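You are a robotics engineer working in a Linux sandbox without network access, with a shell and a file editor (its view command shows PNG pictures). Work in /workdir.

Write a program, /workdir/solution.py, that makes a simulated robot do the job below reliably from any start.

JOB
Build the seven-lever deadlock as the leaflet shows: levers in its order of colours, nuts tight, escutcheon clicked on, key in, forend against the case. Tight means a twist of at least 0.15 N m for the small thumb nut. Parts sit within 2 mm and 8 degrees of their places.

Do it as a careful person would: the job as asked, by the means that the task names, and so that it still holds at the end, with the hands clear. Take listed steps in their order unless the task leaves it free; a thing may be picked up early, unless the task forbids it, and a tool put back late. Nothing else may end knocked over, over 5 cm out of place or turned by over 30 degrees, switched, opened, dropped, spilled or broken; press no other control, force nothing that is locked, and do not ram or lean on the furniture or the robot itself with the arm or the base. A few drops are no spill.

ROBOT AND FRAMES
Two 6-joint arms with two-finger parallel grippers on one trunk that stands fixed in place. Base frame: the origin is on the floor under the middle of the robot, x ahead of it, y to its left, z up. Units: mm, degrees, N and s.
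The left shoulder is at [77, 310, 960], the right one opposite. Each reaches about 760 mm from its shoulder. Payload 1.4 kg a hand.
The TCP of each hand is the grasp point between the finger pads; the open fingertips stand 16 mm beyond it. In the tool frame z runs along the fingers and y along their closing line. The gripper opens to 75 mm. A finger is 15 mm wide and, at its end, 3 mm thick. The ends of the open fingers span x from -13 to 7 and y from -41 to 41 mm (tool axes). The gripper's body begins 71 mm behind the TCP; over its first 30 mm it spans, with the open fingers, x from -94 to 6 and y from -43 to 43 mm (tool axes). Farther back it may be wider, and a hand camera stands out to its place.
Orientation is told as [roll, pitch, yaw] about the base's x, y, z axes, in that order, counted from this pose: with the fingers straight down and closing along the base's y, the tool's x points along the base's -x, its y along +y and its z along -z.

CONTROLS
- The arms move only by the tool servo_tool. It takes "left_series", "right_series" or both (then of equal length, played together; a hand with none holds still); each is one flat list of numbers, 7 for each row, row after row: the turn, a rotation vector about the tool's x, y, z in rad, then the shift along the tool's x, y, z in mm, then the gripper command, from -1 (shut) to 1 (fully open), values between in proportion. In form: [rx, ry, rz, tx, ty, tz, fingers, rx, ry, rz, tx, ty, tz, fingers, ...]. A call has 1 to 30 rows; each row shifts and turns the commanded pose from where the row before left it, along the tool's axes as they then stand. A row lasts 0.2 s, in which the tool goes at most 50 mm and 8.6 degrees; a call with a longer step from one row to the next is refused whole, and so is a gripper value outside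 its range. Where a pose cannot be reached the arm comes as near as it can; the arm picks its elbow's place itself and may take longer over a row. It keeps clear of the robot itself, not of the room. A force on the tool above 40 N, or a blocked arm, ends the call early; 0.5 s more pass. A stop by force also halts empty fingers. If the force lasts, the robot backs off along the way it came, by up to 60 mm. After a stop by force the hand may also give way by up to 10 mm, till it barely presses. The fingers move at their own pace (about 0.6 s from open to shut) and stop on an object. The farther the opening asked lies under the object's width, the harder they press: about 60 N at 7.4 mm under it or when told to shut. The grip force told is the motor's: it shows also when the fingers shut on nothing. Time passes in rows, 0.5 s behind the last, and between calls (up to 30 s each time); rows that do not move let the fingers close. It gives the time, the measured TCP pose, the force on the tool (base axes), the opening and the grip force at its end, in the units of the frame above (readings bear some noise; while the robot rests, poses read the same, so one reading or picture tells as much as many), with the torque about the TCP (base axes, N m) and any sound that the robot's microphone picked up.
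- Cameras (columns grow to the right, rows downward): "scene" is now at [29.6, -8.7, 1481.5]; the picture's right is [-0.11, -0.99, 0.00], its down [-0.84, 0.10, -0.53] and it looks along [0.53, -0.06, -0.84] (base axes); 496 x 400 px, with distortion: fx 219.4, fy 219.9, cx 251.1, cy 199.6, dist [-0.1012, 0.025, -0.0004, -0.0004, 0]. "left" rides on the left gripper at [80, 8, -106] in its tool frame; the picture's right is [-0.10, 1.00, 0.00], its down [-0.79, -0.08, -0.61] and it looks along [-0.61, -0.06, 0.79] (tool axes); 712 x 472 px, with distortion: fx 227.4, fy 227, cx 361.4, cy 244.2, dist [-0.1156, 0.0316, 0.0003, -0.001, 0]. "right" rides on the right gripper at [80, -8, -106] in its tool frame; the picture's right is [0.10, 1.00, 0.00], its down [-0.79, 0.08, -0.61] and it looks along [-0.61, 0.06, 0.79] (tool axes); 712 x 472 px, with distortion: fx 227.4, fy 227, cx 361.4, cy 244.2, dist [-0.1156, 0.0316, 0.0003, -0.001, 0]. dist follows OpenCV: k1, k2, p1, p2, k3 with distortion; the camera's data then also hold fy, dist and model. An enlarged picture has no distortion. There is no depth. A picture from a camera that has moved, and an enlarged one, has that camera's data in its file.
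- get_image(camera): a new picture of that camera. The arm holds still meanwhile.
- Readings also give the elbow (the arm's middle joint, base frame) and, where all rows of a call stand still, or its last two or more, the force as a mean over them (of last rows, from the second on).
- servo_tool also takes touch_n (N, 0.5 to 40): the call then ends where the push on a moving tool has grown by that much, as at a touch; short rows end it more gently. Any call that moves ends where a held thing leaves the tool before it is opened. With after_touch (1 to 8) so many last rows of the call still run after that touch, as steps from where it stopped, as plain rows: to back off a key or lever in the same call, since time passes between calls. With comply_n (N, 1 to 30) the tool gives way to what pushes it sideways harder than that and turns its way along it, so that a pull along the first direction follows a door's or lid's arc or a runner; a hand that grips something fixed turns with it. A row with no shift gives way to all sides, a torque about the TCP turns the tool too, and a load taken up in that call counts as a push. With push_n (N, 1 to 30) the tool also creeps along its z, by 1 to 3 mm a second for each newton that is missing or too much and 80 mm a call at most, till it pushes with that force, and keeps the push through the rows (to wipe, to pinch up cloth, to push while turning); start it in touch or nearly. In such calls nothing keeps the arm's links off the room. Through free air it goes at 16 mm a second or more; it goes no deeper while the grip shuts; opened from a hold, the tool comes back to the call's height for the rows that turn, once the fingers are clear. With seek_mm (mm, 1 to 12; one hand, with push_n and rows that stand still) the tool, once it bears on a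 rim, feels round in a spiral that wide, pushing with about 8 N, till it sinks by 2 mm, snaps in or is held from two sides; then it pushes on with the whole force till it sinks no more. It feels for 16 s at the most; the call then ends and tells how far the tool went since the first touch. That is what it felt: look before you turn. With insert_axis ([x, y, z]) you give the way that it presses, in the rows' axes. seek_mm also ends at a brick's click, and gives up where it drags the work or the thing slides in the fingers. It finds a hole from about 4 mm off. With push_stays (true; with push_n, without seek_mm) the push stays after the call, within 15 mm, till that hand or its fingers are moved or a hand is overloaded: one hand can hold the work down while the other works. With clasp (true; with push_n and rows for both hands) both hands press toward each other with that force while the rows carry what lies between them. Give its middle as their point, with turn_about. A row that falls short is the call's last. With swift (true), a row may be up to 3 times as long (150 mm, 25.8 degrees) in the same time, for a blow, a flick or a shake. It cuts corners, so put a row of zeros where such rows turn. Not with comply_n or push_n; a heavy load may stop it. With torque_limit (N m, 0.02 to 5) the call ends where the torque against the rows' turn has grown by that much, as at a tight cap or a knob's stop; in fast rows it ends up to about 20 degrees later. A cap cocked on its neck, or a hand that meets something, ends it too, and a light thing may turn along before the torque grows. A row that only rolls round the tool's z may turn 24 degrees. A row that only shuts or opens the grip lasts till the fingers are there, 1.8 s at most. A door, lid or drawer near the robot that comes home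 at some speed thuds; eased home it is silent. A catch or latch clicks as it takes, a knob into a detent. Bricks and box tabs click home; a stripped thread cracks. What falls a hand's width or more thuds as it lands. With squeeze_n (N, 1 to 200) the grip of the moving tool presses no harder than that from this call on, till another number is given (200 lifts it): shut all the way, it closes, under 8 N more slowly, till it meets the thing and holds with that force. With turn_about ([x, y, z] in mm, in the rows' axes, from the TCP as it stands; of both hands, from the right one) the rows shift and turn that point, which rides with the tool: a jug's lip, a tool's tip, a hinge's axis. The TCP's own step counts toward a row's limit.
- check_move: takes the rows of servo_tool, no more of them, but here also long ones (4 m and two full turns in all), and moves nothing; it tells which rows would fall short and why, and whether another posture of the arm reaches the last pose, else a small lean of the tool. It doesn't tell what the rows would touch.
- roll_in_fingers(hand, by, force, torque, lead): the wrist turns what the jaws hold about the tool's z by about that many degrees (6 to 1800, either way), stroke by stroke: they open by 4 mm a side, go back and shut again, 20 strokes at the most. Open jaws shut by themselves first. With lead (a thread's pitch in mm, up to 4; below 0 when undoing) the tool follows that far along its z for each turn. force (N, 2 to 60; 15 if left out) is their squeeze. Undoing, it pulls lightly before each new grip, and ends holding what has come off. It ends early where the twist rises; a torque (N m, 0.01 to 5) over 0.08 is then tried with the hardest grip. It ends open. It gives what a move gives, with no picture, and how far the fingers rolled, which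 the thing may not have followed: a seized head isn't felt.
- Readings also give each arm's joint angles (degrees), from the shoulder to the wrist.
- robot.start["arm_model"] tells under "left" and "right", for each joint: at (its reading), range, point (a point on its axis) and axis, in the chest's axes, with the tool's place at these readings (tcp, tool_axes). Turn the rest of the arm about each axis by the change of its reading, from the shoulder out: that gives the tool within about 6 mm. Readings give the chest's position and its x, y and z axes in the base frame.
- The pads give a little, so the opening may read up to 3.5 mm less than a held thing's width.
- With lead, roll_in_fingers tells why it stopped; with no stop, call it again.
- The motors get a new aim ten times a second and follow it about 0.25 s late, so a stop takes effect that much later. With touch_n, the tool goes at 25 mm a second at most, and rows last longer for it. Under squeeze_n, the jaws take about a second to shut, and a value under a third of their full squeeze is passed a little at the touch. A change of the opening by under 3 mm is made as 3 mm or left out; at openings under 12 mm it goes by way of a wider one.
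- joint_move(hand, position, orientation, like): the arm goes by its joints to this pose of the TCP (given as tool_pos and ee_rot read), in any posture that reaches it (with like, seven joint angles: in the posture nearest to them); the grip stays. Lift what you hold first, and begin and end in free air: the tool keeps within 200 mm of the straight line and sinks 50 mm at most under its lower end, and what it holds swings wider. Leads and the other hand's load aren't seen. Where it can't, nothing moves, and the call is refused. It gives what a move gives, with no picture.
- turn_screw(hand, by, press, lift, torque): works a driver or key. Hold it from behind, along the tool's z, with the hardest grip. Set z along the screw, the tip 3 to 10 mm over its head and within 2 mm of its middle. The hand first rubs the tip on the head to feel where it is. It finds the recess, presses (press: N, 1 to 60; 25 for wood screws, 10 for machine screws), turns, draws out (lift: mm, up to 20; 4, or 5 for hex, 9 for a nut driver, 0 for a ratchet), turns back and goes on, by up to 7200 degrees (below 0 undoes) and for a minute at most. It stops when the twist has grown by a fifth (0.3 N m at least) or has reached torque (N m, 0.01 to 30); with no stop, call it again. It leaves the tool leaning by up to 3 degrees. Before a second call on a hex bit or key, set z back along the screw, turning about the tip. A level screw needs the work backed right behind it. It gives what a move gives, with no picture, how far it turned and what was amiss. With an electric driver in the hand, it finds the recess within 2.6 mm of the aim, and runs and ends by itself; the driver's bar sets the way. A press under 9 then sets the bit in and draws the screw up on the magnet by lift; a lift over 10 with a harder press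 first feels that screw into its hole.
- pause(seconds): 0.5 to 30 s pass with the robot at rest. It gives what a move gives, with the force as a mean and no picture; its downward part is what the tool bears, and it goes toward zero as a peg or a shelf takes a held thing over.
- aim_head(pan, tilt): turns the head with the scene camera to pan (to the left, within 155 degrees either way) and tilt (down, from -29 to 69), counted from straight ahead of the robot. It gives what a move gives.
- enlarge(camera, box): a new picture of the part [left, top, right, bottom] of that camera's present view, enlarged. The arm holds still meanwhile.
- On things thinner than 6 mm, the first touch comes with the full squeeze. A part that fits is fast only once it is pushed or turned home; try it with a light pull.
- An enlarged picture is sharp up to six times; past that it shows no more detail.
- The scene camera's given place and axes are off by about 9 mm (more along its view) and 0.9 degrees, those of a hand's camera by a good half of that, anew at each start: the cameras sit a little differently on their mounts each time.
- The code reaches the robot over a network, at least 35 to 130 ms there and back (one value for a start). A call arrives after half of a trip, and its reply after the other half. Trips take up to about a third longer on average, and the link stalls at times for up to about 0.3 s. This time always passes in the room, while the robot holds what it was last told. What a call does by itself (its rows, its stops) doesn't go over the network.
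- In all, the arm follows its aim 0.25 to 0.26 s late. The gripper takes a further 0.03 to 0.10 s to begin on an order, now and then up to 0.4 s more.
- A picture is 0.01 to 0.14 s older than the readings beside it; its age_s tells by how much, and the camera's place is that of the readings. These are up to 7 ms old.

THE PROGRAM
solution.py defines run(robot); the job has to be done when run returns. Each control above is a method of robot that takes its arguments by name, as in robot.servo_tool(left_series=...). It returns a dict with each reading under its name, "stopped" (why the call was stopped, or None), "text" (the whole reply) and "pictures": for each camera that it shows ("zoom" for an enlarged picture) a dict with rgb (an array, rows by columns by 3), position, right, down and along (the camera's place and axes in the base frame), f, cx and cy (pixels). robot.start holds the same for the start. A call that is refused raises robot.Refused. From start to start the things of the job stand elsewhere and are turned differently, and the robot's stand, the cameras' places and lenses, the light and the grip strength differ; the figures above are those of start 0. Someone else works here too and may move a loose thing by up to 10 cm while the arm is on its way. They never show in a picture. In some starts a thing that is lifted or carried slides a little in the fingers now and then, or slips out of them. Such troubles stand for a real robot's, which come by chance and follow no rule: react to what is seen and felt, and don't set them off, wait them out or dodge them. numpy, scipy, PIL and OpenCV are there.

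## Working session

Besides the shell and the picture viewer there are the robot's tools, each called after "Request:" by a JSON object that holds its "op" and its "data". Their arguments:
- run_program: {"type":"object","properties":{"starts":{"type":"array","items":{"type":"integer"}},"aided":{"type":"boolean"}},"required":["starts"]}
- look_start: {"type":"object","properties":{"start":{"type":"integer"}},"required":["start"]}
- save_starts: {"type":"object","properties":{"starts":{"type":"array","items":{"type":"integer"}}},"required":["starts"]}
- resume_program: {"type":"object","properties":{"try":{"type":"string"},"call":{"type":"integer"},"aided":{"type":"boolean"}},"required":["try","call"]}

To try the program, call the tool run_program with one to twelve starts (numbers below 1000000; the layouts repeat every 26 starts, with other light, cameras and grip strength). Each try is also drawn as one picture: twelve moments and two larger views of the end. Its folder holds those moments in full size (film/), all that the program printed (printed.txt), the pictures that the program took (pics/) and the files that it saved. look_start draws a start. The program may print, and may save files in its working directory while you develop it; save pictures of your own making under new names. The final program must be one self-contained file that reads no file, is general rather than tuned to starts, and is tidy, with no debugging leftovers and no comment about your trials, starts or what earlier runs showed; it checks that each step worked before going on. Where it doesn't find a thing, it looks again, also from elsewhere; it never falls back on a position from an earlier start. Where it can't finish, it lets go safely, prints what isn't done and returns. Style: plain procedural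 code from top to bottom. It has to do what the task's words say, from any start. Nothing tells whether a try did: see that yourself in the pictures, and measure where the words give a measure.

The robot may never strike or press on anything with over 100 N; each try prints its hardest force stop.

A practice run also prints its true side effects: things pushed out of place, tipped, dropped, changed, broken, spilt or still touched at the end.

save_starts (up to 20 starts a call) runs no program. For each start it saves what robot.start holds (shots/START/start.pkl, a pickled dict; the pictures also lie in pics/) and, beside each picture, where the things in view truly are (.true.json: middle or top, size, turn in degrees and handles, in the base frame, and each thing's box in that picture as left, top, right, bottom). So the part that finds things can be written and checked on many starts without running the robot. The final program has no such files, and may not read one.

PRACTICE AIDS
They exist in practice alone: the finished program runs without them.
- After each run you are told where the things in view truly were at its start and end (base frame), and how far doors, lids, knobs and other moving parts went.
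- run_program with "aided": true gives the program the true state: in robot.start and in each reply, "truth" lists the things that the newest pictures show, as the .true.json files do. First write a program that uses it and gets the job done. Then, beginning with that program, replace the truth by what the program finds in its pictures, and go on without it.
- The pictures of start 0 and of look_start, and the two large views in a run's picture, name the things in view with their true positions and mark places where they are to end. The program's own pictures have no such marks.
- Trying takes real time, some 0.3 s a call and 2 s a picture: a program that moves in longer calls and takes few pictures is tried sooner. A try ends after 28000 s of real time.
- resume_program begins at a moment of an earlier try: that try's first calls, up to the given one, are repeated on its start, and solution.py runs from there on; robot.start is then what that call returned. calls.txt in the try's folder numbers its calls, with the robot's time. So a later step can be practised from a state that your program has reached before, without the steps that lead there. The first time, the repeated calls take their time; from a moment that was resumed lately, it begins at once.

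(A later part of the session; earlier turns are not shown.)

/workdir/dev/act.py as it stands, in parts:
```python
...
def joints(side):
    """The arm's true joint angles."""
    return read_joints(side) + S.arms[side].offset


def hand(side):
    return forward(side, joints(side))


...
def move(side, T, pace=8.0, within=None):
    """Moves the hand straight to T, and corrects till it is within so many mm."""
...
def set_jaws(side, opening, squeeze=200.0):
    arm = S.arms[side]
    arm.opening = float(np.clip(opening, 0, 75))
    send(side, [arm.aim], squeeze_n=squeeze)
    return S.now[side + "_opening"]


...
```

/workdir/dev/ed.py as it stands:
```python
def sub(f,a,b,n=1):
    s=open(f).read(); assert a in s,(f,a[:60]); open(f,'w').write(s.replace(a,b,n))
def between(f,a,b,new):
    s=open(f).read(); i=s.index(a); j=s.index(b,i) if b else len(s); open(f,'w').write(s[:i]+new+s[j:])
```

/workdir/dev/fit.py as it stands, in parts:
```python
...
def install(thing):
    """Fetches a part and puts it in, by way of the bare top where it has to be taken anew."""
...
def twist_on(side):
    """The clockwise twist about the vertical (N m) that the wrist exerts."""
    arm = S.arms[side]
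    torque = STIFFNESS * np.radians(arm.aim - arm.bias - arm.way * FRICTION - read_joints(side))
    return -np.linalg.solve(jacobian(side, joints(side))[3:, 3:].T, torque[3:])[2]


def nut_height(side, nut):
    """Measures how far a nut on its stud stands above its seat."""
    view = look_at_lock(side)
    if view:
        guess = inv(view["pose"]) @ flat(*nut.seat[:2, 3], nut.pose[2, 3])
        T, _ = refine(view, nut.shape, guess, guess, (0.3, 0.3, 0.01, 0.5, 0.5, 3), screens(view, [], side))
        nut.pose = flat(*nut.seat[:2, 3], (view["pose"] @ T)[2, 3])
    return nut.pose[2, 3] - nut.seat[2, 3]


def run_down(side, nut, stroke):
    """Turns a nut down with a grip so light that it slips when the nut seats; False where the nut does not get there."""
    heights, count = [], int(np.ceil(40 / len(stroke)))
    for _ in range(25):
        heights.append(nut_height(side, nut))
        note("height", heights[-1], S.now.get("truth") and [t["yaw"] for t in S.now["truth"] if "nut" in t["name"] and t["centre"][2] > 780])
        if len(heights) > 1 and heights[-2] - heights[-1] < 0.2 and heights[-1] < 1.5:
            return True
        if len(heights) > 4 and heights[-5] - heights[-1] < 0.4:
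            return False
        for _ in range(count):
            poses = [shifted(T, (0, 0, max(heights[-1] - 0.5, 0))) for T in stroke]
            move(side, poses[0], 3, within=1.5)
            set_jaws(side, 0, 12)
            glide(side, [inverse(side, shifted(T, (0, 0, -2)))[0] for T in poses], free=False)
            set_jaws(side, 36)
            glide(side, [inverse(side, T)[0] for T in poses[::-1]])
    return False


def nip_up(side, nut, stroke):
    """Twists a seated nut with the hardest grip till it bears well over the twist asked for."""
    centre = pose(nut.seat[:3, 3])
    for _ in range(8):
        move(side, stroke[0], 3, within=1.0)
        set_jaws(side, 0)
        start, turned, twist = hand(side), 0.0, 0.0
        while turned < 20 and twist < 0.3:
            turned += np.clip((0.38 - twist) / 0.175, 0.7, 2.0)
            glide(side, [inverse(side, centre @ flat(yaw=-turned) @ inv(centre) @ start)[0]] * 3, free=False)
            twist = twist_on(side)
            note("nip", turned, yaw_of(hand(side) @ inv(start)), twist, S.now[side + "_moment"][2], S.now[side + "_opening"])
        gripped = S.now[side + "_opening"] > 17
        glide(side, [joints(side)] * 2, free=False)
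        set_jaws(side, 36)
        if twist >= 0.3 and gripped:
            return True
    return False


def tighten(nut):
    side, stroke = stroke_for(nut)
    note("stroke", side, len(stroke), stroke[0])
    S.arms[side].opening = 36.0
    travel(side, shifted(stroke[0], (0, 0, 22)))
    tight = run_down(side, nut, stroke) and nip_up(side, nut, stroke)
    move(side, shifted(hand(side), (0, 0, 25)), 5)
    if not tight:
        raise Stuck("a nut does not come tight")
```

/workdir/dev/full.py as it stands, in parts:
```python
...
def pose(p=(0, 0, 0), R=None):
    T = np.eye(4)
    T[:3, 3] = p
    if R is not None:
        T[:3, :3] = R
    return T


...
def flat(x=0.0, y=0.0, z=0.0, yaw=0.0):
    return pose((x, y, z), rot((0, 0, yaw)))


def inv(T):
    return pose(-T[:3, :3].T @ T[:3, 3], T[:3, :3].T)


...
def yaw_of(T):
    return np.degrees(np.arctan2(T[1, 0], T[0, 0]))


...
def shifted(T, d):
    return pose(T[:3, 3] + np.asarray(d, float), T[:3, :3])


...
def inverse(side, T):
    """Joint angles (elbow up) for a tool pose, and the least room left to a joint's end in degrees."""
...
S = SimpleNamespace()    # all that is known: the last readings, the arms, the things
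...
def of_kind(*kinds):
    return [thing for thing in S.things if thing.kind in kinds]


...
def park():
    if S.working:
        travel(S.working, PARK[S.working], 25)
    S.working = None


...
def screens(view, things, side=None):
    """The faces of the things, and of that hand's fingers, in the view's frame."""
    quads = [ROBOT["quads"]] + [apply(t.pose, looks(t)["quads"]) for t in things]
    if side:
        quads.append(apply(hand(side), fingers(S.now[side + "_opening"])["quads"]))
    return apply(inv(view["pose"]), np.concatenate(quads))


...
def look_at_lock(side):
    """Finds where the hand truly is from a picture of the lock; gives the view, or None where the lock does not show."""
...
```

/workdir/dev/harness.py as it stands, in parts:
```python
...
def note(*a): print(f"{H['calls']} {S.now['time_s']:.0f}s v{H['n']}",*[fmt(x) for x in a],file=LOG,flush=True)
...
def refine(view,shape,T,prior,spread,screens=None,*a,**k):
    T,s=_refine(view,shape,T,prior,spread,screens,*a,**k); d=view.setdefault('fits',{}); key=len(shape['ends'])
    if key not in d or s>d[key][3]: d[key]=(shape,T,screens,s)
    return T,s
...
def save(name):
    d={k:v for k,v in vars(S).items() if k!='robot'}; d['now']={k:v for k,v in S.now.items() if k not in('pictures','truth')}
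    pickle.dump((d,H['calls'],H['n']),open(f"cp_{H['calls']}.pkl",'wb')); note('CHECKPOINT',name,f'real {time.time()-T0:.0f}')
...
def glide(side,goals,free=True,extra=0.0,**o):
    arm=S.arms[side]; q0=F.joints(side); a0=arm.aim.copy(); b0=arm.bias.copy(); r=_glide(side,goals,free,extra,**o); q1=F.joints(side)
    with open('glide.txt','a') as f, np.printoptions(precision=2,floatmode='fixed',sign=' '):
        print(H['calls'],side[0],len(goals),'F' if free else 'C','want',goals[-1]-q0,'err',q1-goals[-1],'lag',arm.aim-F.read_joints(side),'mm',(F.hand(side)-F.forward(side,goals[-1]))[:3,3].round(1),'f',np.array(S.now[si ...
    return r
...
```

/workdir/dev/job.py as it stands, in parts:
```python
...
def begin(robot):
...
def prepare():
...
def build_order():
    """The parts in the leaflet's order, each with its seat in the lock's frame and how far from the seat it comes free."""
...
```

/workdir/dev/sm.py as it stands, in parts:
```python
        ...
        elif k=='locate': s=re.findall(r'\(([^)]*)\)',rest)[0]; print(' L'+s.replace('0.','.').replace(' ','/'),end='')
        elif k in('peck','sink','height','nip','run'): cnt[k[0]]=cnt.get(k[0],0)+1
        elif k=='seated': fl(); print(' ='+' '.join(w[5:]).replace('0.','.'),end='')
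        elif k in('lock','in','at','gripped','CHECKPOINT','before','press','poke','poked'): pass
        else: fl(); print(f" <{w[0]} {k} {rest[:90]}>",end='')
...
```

```bash
cd /workdir; grep -n "forend" -A0 runs/025_start0/log.txt | head -3; awk '/plan forend/{p=1} p{print} /seated forend/{exit}' runs/025_start0/log.txt | cut -c1-170; ls runs/025_start0 runs/025_start0/film; cat dev/v.py
```

```text
77:132 248s v41 plan forend right [-0.0 -41.8 39.8|-105.4 105.4 36.3] 6.56 0.22 22.00 None
78:134 255s v42 locate forend (0.69 0.68) [2.9 1.1 -1.2|0.3 -0.4 0.1]
--
132 248s v41 plan forend right [-0.0 -41.8 39.8|-105.4 105.4 36.3] 6.56 0.22 22.00 None
134 255s v42 locate forend (0.69 0.68) [2.9 1.1 -1.2|0.3 -0.4 0.1]
138 266s v42 at grip [-0.3 0.2 -0.7|0.1 -0.0 0.2]
139 268s v42 gripped 3.00 4.00
141 270s v43 in hand forend 0.53 [-0.0 -0.4 0.8|-0.2 -0.3 -0.2]
143 277s v44 lock 0.41 [1.5 -0.8 0.2|-0.1 0.3 -0.0]
143 277s v44 in hand forend 0.62 [-3.3 3.0 -0.1|0.2 0.2 3.8]
145 281s v45 lock 0.43 [-0.8 -0.4 0.2|-0.0 0.1 0.2]
145 281s v45 in hand forend 0.60 [-0.0 -0.1 -0.4|-0.2 -0.2 0.1]
145 281s v45 peck 0 5.05 [22.1 -2.5 -0.9|-0.6 -0.1 0.2]
147 285s v46 lock 0.42 [-0.3 -0.7 0.0|-0.0 0.1 0.0]
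147 285s v46 in hand forend 0.66 [0.0 -0.1 0.0|0.0 -0.0 -0.0]
147 285s v46 peck 1 -3.91 [13.1 0.6 -1.1|0.0 -0.1 0.0]
148 287s v46 sink 0 13.09 11.14 2.71 (-0.50 -1.70 -0.90)
149 294s v46 sink 1 11.14 9.09 2.61 (-3.50 -2.30 -1.10)
150 300s v46 sink 2 9.09 9.07 3.54 (1.90 2.30 -1.10)
152 301s v47 lock 0.41 [2.5 2.3 0.5|-0.0 0.0 -0.1]
152 301s v47 in hand forend 0.59 [-0.0 -0.1 -0.1|-0.0 -0.0 0.0]
154 305s v48 lock 0.40 [-2.1 -1.9 -0.7|-0.0 -0.1 0.1]
154 305s v48 peck 0 3.50 [20.5 -0.3 -0.2|-0.3 0.0 0.1]
156 309s v49 lock 0.40 [-2.5 -1.8 -0.6|-0.0 -0.0 0.1]
156 309s v49 in hand forend 0.60 [0.0 0.0 0.1|-0.0 0.1 -0.0]
156 309s v49 peck 1 -3.35 [13.6 1.5 1.8|0.1 0.4 0.0]
157 312s v49 sink 0 13.65 6.60 2.74 (-1.20 -0.90 0.30)
157 312s v49 before release 7.00 (6.60 2.74)
160 316s v49 poke right [533.6 -94.2 801.4|-102.0 -132.9 -13.4]
162 322s v50 lock 0.52 [1.5 0.8 0.6|0.1 0.3 0.0]
168 344s v50 press [ 0.1  6.  -0. ] (0.00 -4.80 0.20) [-0.   8.4 -1.1] 0
169 346s v50 poked [ 1.  15.2  2.5]
173 352s v51 lock 0.50 [-0.0 -0.7 -1.0|0.2 0.2 0.1]
173 352s v51 seated forend 0.57 0.23 [8.3 -0.1 0.0|0.2 -0.9 -3.2]
runs/025_start0:
calls.txt
cp_109.pkl
cp_132.pkl
cp_173.pkl
cp_198.pkl
cp_52.pkl
cp_85.pkl
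film
film.png
glide.txt
log.txt
pics
printed.txt
solution.py
v

runs/025_start0/film:
00_0s.png
01_43s.png
02_83s.png
03_127s.png
04_193s.png
05_281s.png
06_351s.png
07_495s.png
08_685s.png
09_850s.png
10_999s.png
11_1143s.png
import sys,cv2,glob; sys.path.insert(0,'/workdir/dev')
from vw import sheet
# v.py RUN_START cols scale ids...
r=glob.glob(f"/workdir/runs/*{sys.argv[1].replace('_','_start')}")[0]; ids=[]
for a in sys.argv[4:]: ids+=list(range(int(a.split('-')[0]),int(a.split('-')[-1])+1))
sheet([cv2.imread(f'{r}/v/{i}.jpg')[...,::-1] for i in ids],int(sys.argv[2]),sc=float(sys.argv[3]),labels=ids)
```

```bash
cd /workdir; python3 dev/v.py 25_0 3 0.8 43 44 46 49 50 51
```

```text
(no output)
```

View /workdir/pics/m.png

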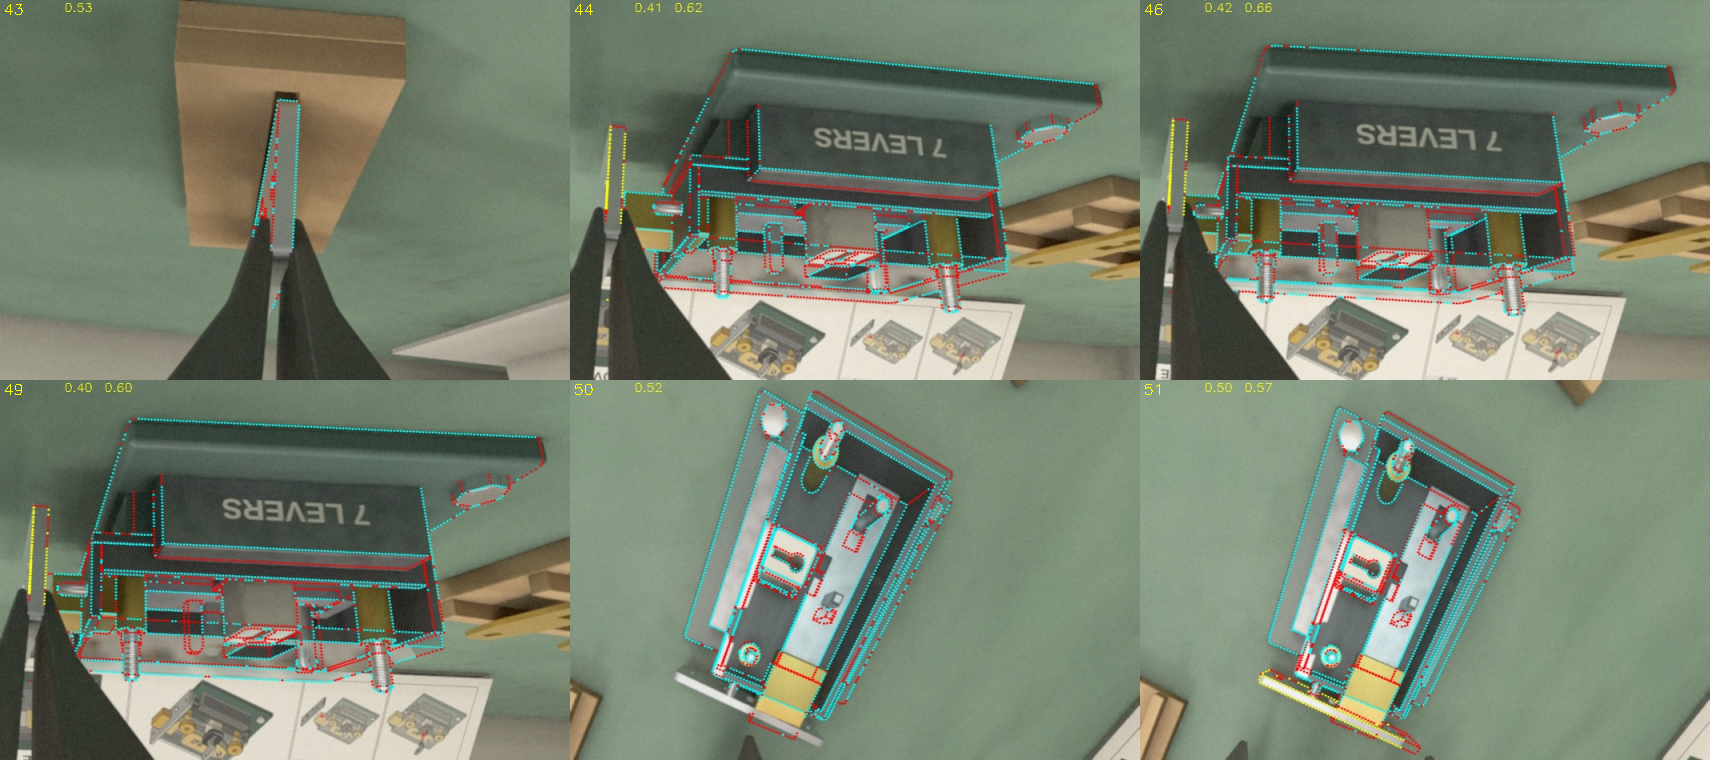

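```bash
cd /workdir/dev; cat > /tmp/e.py <<'EOF'
from ed import *
between('fit.py','def nut_height','def run_down','''def nut_height(side, nut):
    """Measures how far a nut on its stud stands above its seat."""
    view = look_at_lock(side)
    if view:
        starts = [inv(view["pose"]) @ shifted(nut.seat, (0, 0, z)) for z in np.arange(0, 12, 1.5)]
        hide = screens(view, of_kind("escutcheon"), side)
        fits = [refine(view, nut.shape, T, T, (0.3, 0.3, 0.01, 0.5, 0.5, 1.5), hide, (3, 2, 1.5, 1)) for T in starts]
        T, score = max(fits, key=lambda fit: fit[1])
        note("nut", score, [round(f[1], 2) for f in fits])
        nut.pose = flat(*nut.seat[:2, 3], (view["pose"] @ T)[2, 3])
    return nut.pose[2, 3] - nut.seat[2, 3]


''')
between('fit.py','def nip_up','def tighten','''def nip_up(side, nut, stroke):
    """Turns a seated nut on with the hardest grip, till it has held against well over the twist asked for through a quarter turn."""
    centre, held, span = pose(nut.seat[:3, 3]), 0.0, min(7.5 * (len(stroke) - 1), 45)
    for _ in range(12):
        move(side, stroke[0], 3, within=1.0)
        set_jaws(side, 0)
        start = hand(side)
        glide(side, [inverse(side, centre @ flat(yaw=-a) @ inv(centre) @ start)[0] for a in np.linspace(0, span, 16)], free=False)
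        note("nip", yaw_of(hand(side) @ inv(start)), twist_on(side), S.now[side + "_moment"][2], S.now[side + "_opening"], nutyaw())
        held += span * (twist_on(side) > 0.2 and S.now[side + "_opening"] > 17)
        glide(side, [joints(side)] * 2, free=False)
        set_jaws(side, 36)
        if held >= 90:
            return True
    return False


''')
sub('fit.py','''note("height", heights[-1], S.now.get("truth") and [t["yaw"] for t in S.now["truth"] if "nut" in t["name"] and t["centre"][2] > 780])''','''note("height", heights[-1], nutyaw())''')
EOF
cat ed.py; PYTHONPATH=. python3 /tmp/e.py; cat >> harness.py <<'EOF'
def nutyaw(): return [t["yaw"] for t in S.now.get("truth") or [] if "nut" in t["name"] and t["centre"][2] > 780]
F.nutyaw=nutyaw
EOF
cat build.py; python3 build.py; sed -i "s/'peck','sink','height','nip','run'/'peck','sink','height','nip','run'/; s/'before','press'/'before','nut','pressed','stroke','press'/" sm.py
cat > ../solution.py <<'EOF'
import sys; sys.path.insert(0,'/workdir/dev')
from harness import *
@guard
def run(robot):
    F.begin(robot); F.prepare(); S.order=O=F.build_order(); save('ready')
    for t in O:
        F.install(t); save(t.kind)
        if t.kind=='nut': F.tighten(t); save('tight')
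    F.park()
EOF
grep -n "SLIPPED" -B6 -A3 ../runs/024_*/log.txt | cut -c1-200
```

```text
def sub(f,a,b,n=1):
    s=open(f).read(); assert a in s,(f,a[:60]); open(f,'w').write(s.replace(a,b,n))
def between(f,a,b,new):
    s=open(f).read(); i=s.index(a); j=s.index(b,i) if b else len(s); open(f,'w').write(s[:i]+new+s[j:])
import re
head='''"""Builds the seven-lever deadlock as its leaflet shows.

Things are found by fitting their shapes to the edges in the cameras' pictures. The arms' errors are learnt
from pictures of the case, and each part is lined up with its place by the camera of the hand that holds it.
"""
from types import SimpleNamespace

import cv2
import numpy as np
from scipy.optimize import least_squares, linear_sum_assignment
from scipy.spatial.transform import Rotation
'''
import os
out=head
for m in ('kin','shape','parts','see','act','plan','look','grasp','fit','job'):
    if os.path.exists(f'/workdir/dev/{m}.py'):
        s=open(f'/workdir/dev/{m}.py').read(); out+='\n\n'+s[s.index('# ------'):].rstrip()+'\n'
open('/workdir/dev/full.py','w').write(out); print(out.count('\n'),'lines')
1689 lines
../runs/024_start0/log.txt-110-182 362s v52 plan lever right [-0.0 -6.2 17.1|-114.0 114.0 24.2] 1.12 1.46 75 None
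../runs/024_start0/log.txt-111-185 372s v53 locate lever (0.70) [-5.2 -1.2 1.1|1.0 0.1 0.4]
../runs/024_start0/log.txt-112-192 393s v53 at grip [-1.1 0.1 0.9|-0.0 -0.1 -0.2]
../runs/024_start0/log.txt-113-193 394s v53 gripped 61.00 62.00
../runs/024_start0/log.txt-114-195 396s v54 in hand lever 0.68 [-0.0 1.5 -1.6|1.4 0.0 0.5]
../runs/024_start0/log.txt-115-196 403s v54 ! servo_tool stopped in row 23 (right hand): the held thing left the tool; the commanded pose is now the measured one 
../runs/024_start0/log.txt:116:196 403s v54 SLIPPED lever [517.8 1.0 817.7|-3.4 1.3 -75.9]
../runs/024_start0/log.txt-117-216 418s v56 found again lever 0.77 [432.0 -24.6 740.0|0.0 0.0 173.8] [2.4 -84.9 -82.7|1.2 3.8 -110.3]
../runs/024_start0/log.txt-118-216 418s v56 plan lever left [-0.0 -7.3 16.7|-109.8 109.8 30.4] 2.45 0.73 75 None
../runs/024_start0/log.txt-119-218 429s v57 locate lever (0.80) [0.4 -1.5 -1.9|0.2 -0.1 -0.0]
```

Request:
{"op": "run_program", "data": {"starts": [1,5,6,7,8,9,10,12], "aided": true}}

```text
start 1: the program ran to its end; ended at 1491 s after 606 calls; force stops 0; side effects: lev rose is still touched; picture: runs/026_start1/film.png
truly, at the start (base frame, mm): deadlock slide middle [279.0, -35.0, 751.0], turned -115.0 degrees; key guide middle [322.0, -162.0, 751.0], turned -164.0 degrees; deadlock lever middle [257.0, 197.0, 759.0], turned 171.0 degrees; deadlock lever middle [400.0, 341.0, 759.0], turned 164.0 degrees; deadlock lever middle [280.0, 311.0, 759.0], turned 170.0 degrees; deadlock lever middle [373.0, 229.0, 759.0], turned 169.0 degrees; deadlock lever middle [246.0, 140.0, 759.0], turned 166.0 degrees; deadlock lever middle [269.0, 254.0, 759.0], turned 170.0 degrees; deadlock lever middle [386.0, 285.0, 759.0],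 turned 169.0 degrees; deadlock cover middle [379.0, -76.0, 760.0], turned -109.0 degrees; deadlock key middle [554.0, -136.0, 781.0], turned -64.0 degrees; deadlock forend middle [498.0, -259.0, 763.0], turned -82.0 degrees; small thumb nut middle [329.0, -246.0, 745.0], turned 129.0 degrees; small thumb nut middle [483.0, -407.0, 745.0], turned -75.0 degrees; keyhole escutcheon middle [378.0, -249.0, 746.0], turned -114.0 degrees; long lever rest middle [263.0, 225.0, 749.0], turned -101.0 degrees
truly, at the end (base frame, mm): deadlock slide middle [395.0, 31.0, 776.0], turned -90.0 degrees; key guide middle [370.0, 49.0, 776.0], turned -90.0 degrees; deadlock lever middle [395.0, 54.0, 770.0], turned -89.0 degrees; deadlock lever middle [395.0, 54.0, 783.0], turned -90.0 degrees; deadlock lever middle [395.0, 54.0, 775.0], turned -90.0 degrees; deadlock lever middle [395.0, 54.0, 786.0], turned -90.0 degrees; deadlock lever middle [395.0, 54.0, 780.0], turned -90.0 degrees; deadlock lever middle [395.0, 54.0, 773.0], turned -89.0 degrees; deadlock lever middle [395.0, 54.0, 778.0], turned -90.0 degrees; deadlock cover middle [384.0, 45.0, 790.0], turned -90.0 degrees; deadlock key middle [554.0, -136.0, 781.0], turned -64.0 degrees; deadlock forend middle [498.0, -259.0, 763.0], turned -82.0 degrees; small thumb nut middle [369.0, 9.0, 798.0], turned 16.0 degrees; small thumb nut middle [368.0, 84.0, 798.0], turned 66.0 degrees; keyhole escutcheon middle [370.0, 50.0, 800.0], turned -90.0 degrees; cover rest middle [379.0, -76.0, 749.0], turned -109.0 degrees
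Traceback (most recent call last):
  File "/workdir/dev/harness.py", line 61, in run
    try: f(robot)
         ~^^^^^^^
  File "solution.py", line 7, in run
    F.install(t); save(t.kind)
    ~~~~~~~~~^^^
  File "/workdir/dev/full.py", line 1537, in install
    put_in(side, thing, plan.grip.width)
    ~~~~~~^^^^^^^^^^^^^^^^^^^^^^^^^^^^^^
  File "/workdir/dev/full.py", line 1519, in put_in
    raise Stuck(f"the {thing.kind} does not go in")
full.Stuck: the escutcheon does not go in

start 5: the program ran to its end; ended at 290 s after 130 calls; force stops 0; side effects: lev bolt is still touched; picture: runs/026_start5/film.png
truly, at the start (base frame, mm): deadlock slide middle [385.0, -352.0, 751.0], turned 12.0 degrees; key guide middle [311.0, 86.0, 751.0], turned 134.0 degrees; deadlock lever middle [318.0, 354.0, 759.0], turned 166.0 degrees; deadlock lever middle [500.0, 363.0, 759.0], turned 175.0 degrees; deadlock lever middle [350.0, 466.0, 759.0], turned 165.0 degrees; deadlock lever middle [496.0, 247.0, 759.0], turned 180.0 degrees; deadlock lever middle [301.0, 299.0, 759.0], turned 161.0 degrees; deadlock lever middle [334.0, 410.0, 759.0], turned 165.0 degrees; deadlock lever middle [498.0, 305.0, 759.0], turned 180.0 degrees; deadlock cover middle [343.0, -68.0, 760.0], turned -67.0 degrees; deadlock key middle [529.0, -42.0, 781.0], turned -58.0 degrees; deadlock forend middle [668.0, -199.0, 763.0], turned -80.0 degrees; small thumb nut middle [228.0, -173.0, 745.0], turned 20.0 degrees; small thumb nut middle [522.0, -254.0, 745.0], turned -120.0 degrees; keyhole escutcheon middle [401.0, -196.0, 746.0], turned -95.0 degrees; cover rest middle [343.0, -68.0, 749.0], turned -67.0 degrees
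truly, at the end (base frame, mm): deadlock slide middle [450.0, 75.0, 810.0], turned -90.0 degrees; key guide middle [420.0, 99.0, 776.0], turned -90.0 degrees; deadlock lever middle [318.0, 354.0, 759.0], turned 166.0 degrees; deadlock lever middle [500.0, 363.0, 759.0], turned 175.0 degrees; deadlock lever middle [350.0, 466.0, 759.0], turned 165.0 degrees; deadlock lever middle [496.0, 247.0, 759.0], turned 180.0 degrees; deadlock lever middle [301.0, 299.0, 759.0], turned 161.0 degrees; deadlock lever middle [334.0, 410.0, 759.0], turned 165.0 degrees; deadlock lever middle [498.0, 305.0, 759.0], turned 180.0 degrees; deadlock cover middle [343.0, -68.0, 760.0], turned -67.0 degrees; deadlock key middle [529.0, -42.0, 781.0], turned -58.0 degrees; deadlock forend middle [668.0, -199.0, 763.0], turned -80.0 degrees; small thumb nut middle [228.0, -173.0, 745.0], turned 20.0 degrees; small thumb nut middle [522.0, -254.0, 745.0], turned -120.0 degrees; keyhole escutcheon middle [401.0, -196.0, 746.0], turned -95.0 degrees; key stand middle [526.0, -43.0, 754.0], turned -58.0 degrees
Traceback (most recent call last):
  File "/workdir/dev/harness.py", line 61, in run
    try: f(robot)
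         ~^^^^^^^
  File "solution.py", line 7, in run
    F.install(t); save(t.kind)
    ~~~~~~~~~^^^
  File "/workdir/dev/full.py", line 1537, in install
    put_in(side, thing, plan.grip.width)
    ~~~~~~^^^^^^^^^^^^^^^^^^^^^^^^^^^^^^
  File "/workdir/dev/full.py", line 1519, in put_in
    raise Stuck(f"the {thing.kind} does not go in")
full.Stuck: the slide does not go in

start 6: the program ran to its end; ended at 1309 s after 537 calls; force stops 0; side effects: none; picture: runs/026_start6/film.png
truly, at the start (base frame, mm): deadlock slide middle [378.0, -59.0, 751.0], turned 177.0 degrees; key guide middle [411.0, -152.0, 751.0], turned 67.0 degrees; deadlock lever middle [444.0, 153.0, 759.0], turned 178.0 degrees; deadlock lever middle [567.0, 252.0, 759.0], turned 179.0 degrees; deadlock lever middle [453.0, 269.0, 759.0], turned 177.0 degrees; deadlock lever middle [571.0, 136.0, 759.0], turned -176.0 degrees; deadlock lever middle [439.0, 96.0, 759.0], turned 173.0 degrees; deadlock lever middle [448.0, 211.0, 759.0], turned 177.0 degrees; deadlock lever middle [569.0, 194.0, 759.0], turned -176.0 degrees; deadlock cover middle [594.0, -179.0, 760.0], turned -104.0 degrees; deadlock key middle [664.0, -290.0, 781.0], turned -76.0 degrees; deadlock forend middle [639.0, -383.0, 763.0], turned -80.0 degrees; small thumb nut middle [436.0, -203.0, 745.0], turned 151.0 degrees; small thumb nut middle [491.0, -416.0, 745.0], turned -94.0 degrees; keyhole escutcheon middle [487.0, -193.0, 746.0], turned -112.0 degrees; latch plate middle [435.0, -711.0, 760.0], turned 3.0 degrees
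truly, at the end (base frame, mm): deadlock slide middle [545.0, -69.0, 776.0], turned -90.0 degrees; key guide middle [520.0, -51.0, 776.0], turned -90.0 degrees; deadlock lever middle [545.0, -46.0, 770.0], turned -90.0 degrees; deadlock lever middle [545.0, -46.0, 783.0], turned -90.0 degrees; deadlock lever middle [545.0, -46.0, 775.0], turned -90.0 degrees; deadlock lever middle [545.0, -46.0, 778.0], turned -90.0 degrees; deadlock lever middle [545.0, -46.0, 780.0], turned -90.0 degrees; deadlock lever middle [545.0, -46.0, 773.0], turned -90.0 degrees; deadlock lever middle [545.0, -46.0, 786.0], turned -90.0 degrees; deadlock cover middle [535.0, -55.0, 790.0], turned -90.0 degrees; deadlock key middle [664.0, -290.0, 781.0], turned -76.0 degrees; deadlock forend middle [639.0, -383.0, 763.0], turned -80.0 degrees; small thumb nut middle [518.0, -16.0, 798.0], turned 129.0 degrees; small thumb nut middle [491.0, -416.0, 745.0], turned -94.0 degrees; keyhole escutcheon middle [487.0, -193.0, 746.0], turned -112.0 degrees; cover rest middle [594.0, -179.0, 749.0], turned -104.0 degrees
Traceback (most recent call last):
  File "/workdir/dev/harness.py", line 61, in run
    try: f(robot)
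         ~^^^^^^^
  File "solution.py", line 8, in run
    if t.kind=='nut': F.tighten(t); save('tight')
                      ~~~~~~~~~^^^
  File "/workdir/dev/full.py", line 1640, in tighten
    raise Stuck("a nut does not come tight")
full.Stuck: a nut does not come tight

start 7: the program ran to its end; ended at 377 s after 204 calls; force stops 0; side effects: lev ward is still touched; picture: runs/026_start7/film.png
truly, at the start (base frame, mm): deadlock slide middle [266.0, -10.0, 751.0], turned 110.0 degrees; key guide middle [240.0, -375.0, 751.0], turned 112.0 degrees; deadlock lever middle [306.0, 253.0, 759.0], turned -171.0 degrees; deadlock lever middle [414.0, 186.0, 759.0], turned -156.0 degrees; deadlock lever middle [292.0, 368.0, 759.0], turned -172.0 degrees; deadlock lever middle [466.0, 82.0, 759.0], turned -151.0 degrees; deadlock lever middle [314.0, 195.0, 759.0], turned -176.0 degrees; deadlock lever middle [299.0, 310.0, 759.0], turned -172.0 degrees; deadlock lever middle [440.0, 134.0, 759.0], turned -151.0 degrees; deadlock cover middle [452.0, -110.0, 760.0], turned -63.0 degrees; deadlock key middle [474.0, -254.0, 781.0], turned -98.0 degrees; deadlock forend middle [600.0, -300.0, 763.0], turned -114.0 degrees; small thumb nut middle [317.0, -330.0, 745.0], turned -15.0 degrees; small thumb nut middle [390.0, -389.0, 745.0], turned 3.0 degrees; keyhole escutcheon middle [311.0, -185.0, 746.0], turned 106.0 degrees; cover rest middle [452.0, -110.0, 749.0], turned -63.0 degrees
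truly, at the end (base frame, mm): deadlock slide middle [266.0, -10.0, 751.0], turned 110.0 degrees; key guide middle [368.0, 2.0, 783.0], turned -91.0 degrees; deadlock lever middle [306.0, 253.0, 759.0], turned -171.0 degrees; deadlock lever middle [414.0, 186.0, 759.0], turned -156.0 degrees; deadlock lever middle [292.0, 368.0, 759.0], turned -172.0 degrees; deadlock lever middle [466.0, 82.0, 759.0], turned -151.0 degrees; deadlock lever middle [314.0, 195.0, 759.0], turned -176.0 degrees; deadlock lever middle [299.0, 310.0, 759.0], turned -172.0 degrees; deadlock lever middle [440.0, 134.0, 759.0], turned -151.0 degrees; deadlock cover middle [452.0, -110.0, 760.0], turned -63.0 degrees; deadlock key middle [474.0, -254.0, 781.0], turned -98.0 degrees; deadlock forend middle [600.0, -300.0, 763.0], turned -114.0 degrees; small thumb nut middle [317.0, -330.0, 745.0], turned -15.0 degrees; small thumb nut middle [390.0, -389.0, 745.0], turned 3.0 degrees; keyhole escutcheon middle [311.0, -185.0, 746.0], turned 106.0 degrees; cover rest middle [452.0, -110.0, 749.0], turned -63.0 degrees
Traceback (most recent call last):
  File "/workdir/dev/harness.py", line 61, in run
    try: f(robot)
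         ~^^^^^^^
  File "solution.py", line 7, in run
    F.install(t); save(t.kind)
    ~~~~~~~~~^^^
  File "/workdir/dev/full.py", line 1537, in install
    put_in(side, thing, plan.grip.width)
    ~~~~~~^^^^^^^^^^^^^^^^^^^^^^^^^^^^^^
  File "/workdir/dev/full.py", line 1519, in put_in
    raise Stuck(f"the {thing.kind} does not go in")
full.Stuck: the guide does not go in

start 8: the program ran to its end; ended at 851 s after 390 calls; force stops 0; side effects: lev lever6 is still touched; picture: runs/026_start8/film.png
truly, at the start (base frame, mm): deadlock slide middle [337.0, -119.0, 751.0], turned -170.0 degrees; key guide middle [579.0, -257.0, 751.0], turned -39.0 degrees; deadlock lever middle [304.0, 192.0, 759.0], turned 169.0 degrees; deadlock lever middle [452.0, 331.0, 759.0], turned -175.0 degrees; deadlock lever middle [330.0, 305.0, 759.0], turned 168.0 degrees; deadlock lever middle [469.0, 216.0, 759.0], turned -170.0 degrees; deadlock lever middle [291.0, 136.0, 759.0], turned 164.0 degrees; deadlock lever middle [317.0, 249.0, 759.0], turned 168.0 degrees; deadlock lever middle [461.0, 273.0, 759.0], turned -170.0 degrees; deadlock cover middle [463.0, -60.0, 760.0], turned -80.0 degrees; deadlock key middle [588.0, -83.0, 781.0], turned -71.0 degrees; deadlock forend middle [671.0, -296.0, 763.0], turned -112.0 degrees; small thumb nut middle [501.0, -304.0, 745.0], turned 143.0 degrees; small thumb nut middle [531.0, -398.0, 745.0], turned 9.0 degrees; keyhole escutcheon middle [391.0, -290.0, 746.0], turned -118.0 degrees; long lever rest middle [310.0, 221.0, 749.0], turned -103.0 degrees
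truly, at the end (base frame, mm): deadlock slide middle [495.0, 31.0, 776.0], turned -90.0 degrees; key guide middle [470.0, 49.0, 776.0], turned -90.0 degrees; deadlock lever middle [495.0, 54.0, 770.0], turned -90.0 degrees; deadlock lever middle [495.0, 54.0, 783.0], turned -91.0 degrees; deadlock lever middle [495.0, 54.0, 775.0], turned -90.0 degrees; deadlock lever middle [495.0, 54.0, 778.0], turned -91.0 degrees; deadlock lever middle [495.0, 54.0, 781.0], turned -91.0 degrees; deadlock lever middle [495.0, 54.0, 773.0], turned -90.0 degrees; deadlock lever middle [493.0, 51.0, 793.0], turned -90.0 degrees; deadlock cover middle [463.0, -60.0, 760.0], turned -80.0 degrees; deadlock key middle [588.0, -83.0, 781.0], turned -71.0 degrees; deadlock forend middle [671.0, -296.0, 763.0], turned -112.0 degrees; small thumb nut middle [501.0, -304.0, 745.0], turned 143.0 degrees; small thumb nut middle [531.0, -398.0, 745.0], turned 9.0 degrees; keyhole escutcheon middle [391.0, -290.0, 746.0], turned -118.0 degrees; cover rest middle [463.0, -60.0, 749.0], turned -80.0 degrees
Traceback (most recent call last):
  File "/workdir/dev/harness.py", line 61, in run
    try: f(robot)
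         ~^^^^^^^
  File "solution.py", line 7, in run
    F.install(t); save(t.kind)
    ~~~~~~~~~^^^
  File "/workdir/dev/full.py", line 1537, in install
    put_in(side, thing, plan.grip.width)
    ~~~~~~^^^^^^^^^^^^^^^^^^^^^^^^^^^^^^
  File "/workdir/dev/full.py", line 1519, in put_in
    raise Stuck(f"the {thing.kind} does not go in")
full.Stuck: the lever does not go in

start 9: the program ran to its end; ended at 907 s after 407 calls; force stops 0; side effects: none; picture: runs/026_start9/film.png
truly, at the start (base frame, mm): deadlock slide middle [319.0, -170.0, 751.0], turned -66.0 degrees; key guide middle [523.0, -289.0, 751.0], turned -171.0 degrees; deadlock lever middle [366.0, 157.0, 759.0], turned -153.0 degrees; deadlock lever middle [519.0, 290.0, 759.0], turned 174.0 degrees; deadlock lever middle [318.0, 263.0, 759.0], turned -154.0 degrees; deadlock lever middle [514.0, 174.0, 759.0], turned 179.0 degrees; deadlock lever middle [390.0, 104.0, 759.0], turned -158.0 degrees; deadlock lever middle [342.0, 210.0, 759.0], turned -154.0 degrees; deadlock lever middle [517.0, 232.0, 759.0], turned 179.0 degrees; deadlock cover middle [437.0, -159.0, 760.0], turned -103.0 degrees; deadlock key middle [567.0, -145.0, 781.0], turned -116.0 degrees; deadlock forend middle [528.0, -374.0, 763.0], turned -70.0 degrees; small thumb nut middle [300.0, -310.0, 745.0], turned -30.0 degrees; small thumb nut middle [413.0, -416.0, 745.0], turned 143.0 degrees; keyhole escutcheon middle [601.0, -262.0, 746.0], turned 58.0 degrees; latch plate middle [385.0, -661.0, 760.0], turned 3.0 degrees
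truly, at the end (base frame, mm): deadlock slide middle [495.0, -19.0, 776.0], turned -90.0 degrees; key guide middle [470.0, -1.0, 776.0], turned -90.0 degrees; deadlock lever middle [496.0, 4.0, 770.0], turned -88.0 degrees; deadlock lever middle [495.0, 4.0, 783.0], turned -90.0 degrees; deadlock lever middle [496.0, 4.0, 775.0], turned -90.0 degrees; deadlock lever middle [496.0, 4.0, 778.0], turned -88.0 degrees; deadlock lever middle [495.0, 4.0, 780.0], turned -90.0 degrees; deadlock lever middle [496.0, 4.0, 773.0], turned -90.0 degrees; deadlock lever middle [495.0, 4.0, 786.0], turned -90.0 degrees; deadlock cover middle [485.0, -5.0, 790.0], turned -90.0 degrees; deadlock key middle [567.0, -145.0, 781.0], turned -116.0 degrees; deadlock forend middle [528.0, -374.0, 763.0], turned -70.0 degrees; small thumb nut middle [300.0, -310.0, 745.0], turned -30.0 degrees; small thumb nut middle [468.0, 34.0, 800.0], turned -119.0 degrees; keyhole escutcheon middle [601.0, -262.0, 746.0], turned 58.0 degrees; key stand middle [564.0, -144.0, 754.0], turned -116.0 degrees
Traceback (most recent call last):
  File "/workdir/dev/harness.py", line 61, in run
    try: f(robot)
         ~^^^^^^^
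  File "solution.py", line 8, in run
    if t.kind=='nut': F.tighten(t); save('tight')
                      ~~~~~~~~~^^^
  File "/workdir/dev/full.py", line 1640, in tighten
    raise Stuck("a nut does not come tight")
full.Stuck: a nut does not come tight

start 10: the program ran to its end; ended at 1299 s after 551 calls; force stops 0; side effects: none; picture: runs/026_start10/film.png
truly, at the start (base frame, mm): deadlock slide middle [630.0, -89.0, 751.0], turned -11.0 degrees; key guide middle [343.0, -339.0, 751.0], turned -175.0 degrees; deadlock lever middle [372.0, 134.0, 759.0], turned 170.0 degrees; deadlock lever middle [569.0, 229.0, 759.0], turned -152.0 degrees; deadlock lever middle [396.0, 247.0, 759.0], turned 169.0 degrees; deadlock lever middle [629.0, 130.0, 759.0], turned -147.0 degrees; deadlock lever middle [361.0, 77.0, 759.0], turned 165.0 degrees; deadlock lever middle [384.0, 190.0, 759.0], turned 169.0 degrees; deadlock lever middle [599.0, 179.0, 759.0], turned -147.0 degrees; deadlock cover middle [413.0, -200.0, 760.0], turned -89.0 degrees; deadlock key middle [638.0, -208.0, 781.0], turned -95.0 degrees; deadlock forend middle [637.0, -283.0, 763.0], turned -90.0 degrees; small thumb nut middle [542.0, -186.0, 745.0], turned -176.0 degrees; small thumb nut middle [439.0, -474.0, 745.0], turned 37.0 degrees; keyhole escutcheon middle [528.0, -267.0, 746.0], turned -78.0 degrees; long lever rest middle [378.0, 162.0, 749.0], turned -102.0 degrees
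truly, at the end (base frame, mm): deadlock slide middle [545.0, -19.0, 776.0], turned -90.0 degrees; key guide middle [520.0, -1.0, 776.0], turned -90.0 degrees; deadlock lever middle [546.0, 4.0, 770.0], turned -89.0 degrees; deadlock lever middle [546.0, 4.0, 783.0], turned -88.0 degrees; deadlock lever middle [545.0, 4.0, 775.0], turned -90.0 degrees; deadlock lever middle [545.0, 4.0, 778.0], turned -90.0 degrees; deadlock lever middle [545.0, 4.0, 780.0], turned -90.0 degrees; deadlock lever middle [546.0, 4.0, 773.0], turned -89.0 degrees; deadlock lever middle [545.0, 4.0, 786.0], turned -89.0 degrees; deadlock cover middle [534.0, -5.0, 790.0], turned -90.0 degrees; deadlock key middle [638.0, -208.0, 781.0], turned -95.0 degrees; deadlock forend middle [637.0, -283.0, 763.0], turned -90.0 degrees; small thumb nut middle [542.0, -186.0, 745.0], turned -176.0 degrees; small thumb nut middle [518.0, 34.0, 800.0], turned 68.0 degrees; keyhole escutcheon middle [528.0, -267.0, 746.0], turned -78.0 degrees; long lever rest middle [378.0, 162.0, 749.0], turned -102.0 degrees
Traceback (most recent call last):
  File "/workdir/dev/harness.py", line 61, in run
    try: f(robot)
         ~^^^^^^^
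  File "solution.py", line 8, in run
    if t.kind=='nut': F.tighten(t); save('tight')
                      ~~~~~~~~~^^^
  File "/workdir/dev/full.py", line 1640, in tighten
    raise Stuck("a nut does not come tight")
full.Stuck: a nut does not come tight

start 12: the program ran to its end; ended at 1573 s after 628 calls; force stops 0; side effects: none; picture: runs/026_start12/film.png
truly, at the start (base frame, mm): deadlock slide middle [339.0, 10.0, 751.0], turned -9.0 degrees; key guide middle [411.0, -115.0, 751.0], turned 145.0 degrees; deadlock lever middle [338.0, 283.0, 759.0], turned 165.0 degrees; deadlock lever middle [461.0, 329.0, 759.0], turned -172.0 degrees; deadlock lever middle [372.0, 394.0, 759.0], turned 164.0 degrees; deadlock lever middle [484.0, 215.0, 759.0], turned -167.0 degrees; deadlock lever middle [321.0, 228.0, 759.0], turned 160.0 degrees; deadlock lever middle [355.0, 338.0, 759.0], turned 164.0 degrees; deadlock lever middle [472.0, 272.0, 759.0], turned -167.0 degrees; deadlock cover middle [482.0, -126.0, 760.0], turned -94.0 degrees; deadlock key middle [566.0, -155.0, 781.0], turned -83.0 degrees; deadlock forend middle [684.0, -161.0, 763.0], turned -102.0 degrees; small thumb nut middle [359.0, -213.0, 745.0], turned -24.0 degrees; small thumb nut middle [530.0, -231.0, 745.0], turned 37.0 degrees; keyhole escutcheon middle [583.0, -243.0, 746.0], turned 175.0 degrees; long lever rest middle [346.0, 311.0, 749.0], turned -107.0 degrees
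truly, at the end (base frame, mm): deadlock slide middle [495.0, 31.0, 776.0], turned -90.0 degrees; key guide middle [470.0, 49.0, 776.0], turned -90.0 degrees; deadlock lever middle [495.0, 54.0, 770.0], turned -90.0 degrees; deadlock lever middle [495.0, 54.0, 783.0], turned -91.0 degrees; deadlock lever middle [495.0, 54.0, 775.0], turned -90.0 degrees; deadlock lever middle [495.0, 54.0, 786.0], turned -92.0 degrees; deadlock lever middle [495.0, 54.0, 780.0], turned -90.0 degrees; deadlock lever middle [495.0, 54.0, 773.0], turned -90.0 degrees; deadlock lever middle [495.0, 54.0, 778.0], turned -90.0 degrees; deadlock cover middle [486.0, 45.0, 790.0], turned -90.0 degrees; deadlock key middle [473.0, 49.0, 800.0], turned -90.0 degrees; deadlock forend middle [484.0, -7.0, 774.0], turned -90.0 degrees; small thumb nut middle [468.0, 84.0, 798.0], turned 2.0 degrees; small thumb nut middle [469.0, 9.0, 798.0], turned -102.0 degrees; keyhole escutcheon middle [471.0, 49.0, 794.0], turned -90.0 degrees; latch plate middle [385.0, -611.0, 760.0], turned 3.0 degrees
```

```bash
cd /workdir; python3 dev/sm.py 26 | grep -E "==|gui|sli|cov|nut|esc|key|for|<|p[3-9]|p1[0-9]|s[4-9]" | cut -c1-210
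```

```text
== 026_start1
 54 v17 gui r L.86/.62 p3 =.86 .85 [-.2 -.6 1.4|-.0 -.1 -.0]
 76 v24 sli r L.79 p2 s3 =.85 .85 [.5 .4 .5|.4 .1 .1]
144 v42 lev l L.72 p3 s2 =.77 .77 [.3 -.2 -.0|.6 .3 -.3]
189 v55 lev l L.60 p3 s1 =.62 .62 [.3 .1 .3|-.4 -.0 .4]
233 v68 lev l L.77 p8 =.76 .76 [-.0 -.5 .1|.3 .3 -.4]
264 v80 cov l L.72/.65 p3 s2 =.65 .65 [-.3 .1 .1|-.4 -.1 .3]
290 v87 nut r L.01 <311 found again nut 0.85 [463.4 -493.5 740.0|0.0 0.0 0.0] [2.8 -79.7 0.0|0.0 0.0 1.5]>
311 v90 nut r L.59 p2 s1 =.59 .40 [-.9 -.2 6.5|-.4 -.0 .0] h8 n2
423 v104 nut r L.61 p2 s1 =.68 .50 [-.7 -.1 6.7|-.1 -.2 .0] h8 n2
529 v118 esc r L.68/.53 p11
   full.Stuck: the escutcheon does not go in
== 026_start10
 52 v17 gui r L.83/.60
 55 v18 gui r L.86 p6 =.86 .86 [.2 -.3 -.0|.5 .1 .3]
 82 v28 sli r STAGE L.71
 99 v30 sli r L.78
101 v31 sli r L.77 p4 s6 =.76 .76 [.3 .1 .1|.7 .0 .2]
156 v47 lev l L.66 p3 s2 =.83 .83 [.2 .1 .4|1.0 -.2 .4]
203 v60 lev l L.66 p4 s1 =.78 .78 [.3 -.1 .3|1.0 -.0 -.1]
269 v80 lev l L.63 p37 s1 =.80 .80 [.1 -.2 .1|.8 -.2 .5]
362 v123 cov r L.59/.50
365 v124 cov r L.59 p3 s2 =.52 .52 [-.3 .2 -.3|.2 -.2 .3]
387 v131 nut r L.65
389 v132 nut r L.65 p3 s1 =.72 .17 [-.8 -.1 5.5|-.3 .6 -.0] h9
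   raise Stuck("a nut does not come tight")
   full.Stuck: a nut does not come tight
== 026_start12
 53 v17 gui r L.88/.71 p12 =.89 .89 [.8 .1 .6|-.2 .7 .1]
 92 v33 sli r L.80 p2 s3 =.79 .79 [.3 .3 .3|.4 -.1 -.1]
275 v83 cov r L.62/.53 p3 s2 =.48 .48 [-.2 -.1 -.2|.8 -.2 -1.0]
300 v90 nut r L.68 p2 =.74 .17 [-.8 -.1 5.6|-.2 .5 .0] h8 n2
411 v104 nut r L.60 p2 =.74 .58 [-.1 .1 5.2|.0 -.1 .0] h8 n2
534 v118 esc r L.71/.56 p4 <554 ! servo_tool None heard: snap> =.73 .73 [-.0 .3 -.2|.2 .8 .3]
561 v127 key r L.65/.60 p3 s3 =.55 .55 [.4 -.6 -.3|-.4 -.1 -.6]
586 v134 for r L.76/.75 p4 s5 =.80 .80 [.1 -.2 -.5|-.3 -.1 .0]
== 026_start5
 54 v17 gui l L.84/.59 p4 =.84 .82 [-.4 -.7 1.6|.3 -.2 .1]
 80 v25 sli r L.69 p10 s12
   full.Stuck: the slide does not go in
== 026_start6
 52 v17 gui r L.88/.68 p3 =.87 .85 [-.4 -.1 2.1|.2 -.5 .1]
 76 v24 sli r L.77 p2 s4 =.86 .86 [.7 .4 .7|.2 .2 -.1]
100 v30 lev l STAGE L.72 <109 ! servo_tool stopped in row 23 (left hand): the held thing left the tool; the commanded pose> <109 SLIPPED lever [393.5 48.5 776.4|-0.2 -0.2 87.6]> <113 found again lever 0.72 [400
159 v42 lev l L.66 p3 s1 =.79 .79 [-.0 -.3 -.0|.9 .2 -.4]
233 v61 lev l L.51 p3 s2 =.52 .52 [.2 -.0 .1|-.3 -.3 .1]
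279 v74 lev l L.64 p3 s1 =.72 .72 [.2 -.2 .1|.5 .0 .3]
303 v81 cov r L.61/.54 p2 s2 =.49 .49 [.1 -.3 -.3|.0 -.2 .1]
326 v87 nut r L.69 p3 s1 =.62 .11 [-.2 .2 5.1|-.4 .5 .0] h10 n12
   raise Stuck("a nut does not come tight")
   full.Stuck: a nut does not come tight
== 026_start7
 55 v17 gui r L.91/.67
 57 v18 gui r L.88 p64
   full.Stuck: the guide does not go in
== 026_start8
 53 v17 gui r L.92/.72 p5 =.88 .87 [-.2 -.7 .5|.3 .1 -.3]
 80 v26 sli l L.67 p2 s4 =.76 .76 [.4 .4 .0|.5 .3 .3]
106 v32 lev l L.80 p4 s2 =.70 .70 [.3 .4 .2|.4 -.0 .4]
178 v52 lev l L.69 p3 s2 =.76 .75 [.3 -.4 .9|.3 .5 .0]
246 v71 lev l L.65 p64
== 026_start9
 52 v17 gui r L.91/.73 p5 =.91 .89 [.6 .5 1.1|-.3 .6 -.0]
 76 v26 sli r L.81 p3 s4 =.81 .81 [.3 -.2 .1|.6 .1 .0]
101 v33 lev l L.28 <107 found again lever 0.79 [397.4 142.3 758.0|-0.0 -0.0 -155.7] [-7.6 10.7 -0.0|0.0 0.0 -0.4]>
156 v50 lev l L.79 p4 s2 =.72 .72 [.3 .2 .1|.4 .2 -.0]
206 v64 lev l L.22 <210 found again lever 0.68 [422.7 90.2 750.0|-0.0 -0.0 -160.5] [-12.0 8.9 -8.0|0.0 0.0 0.3]>
210 v66 lev l L.60 p4 s1 =.69 .69 [.2 -.1 -.0|.2 .3 .1]
257 v81 lev l L.72 p5 s1 =.83 .83 [-.2 -.1 .2|.5 .0 .1]
288 v90 cov r L.72/.64 p3 s2 =.57 .57 [-.6 .0 -1.5|.4 .9 -.5]
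314 v97 nut r L.76 p2 s1 =.89 .63 [-.4 -.0 7.4|-.1 -.1 -.0] h5
   raise Stuck("a nut does not come tight")
   full.Stuck: a nut does not come tight
```

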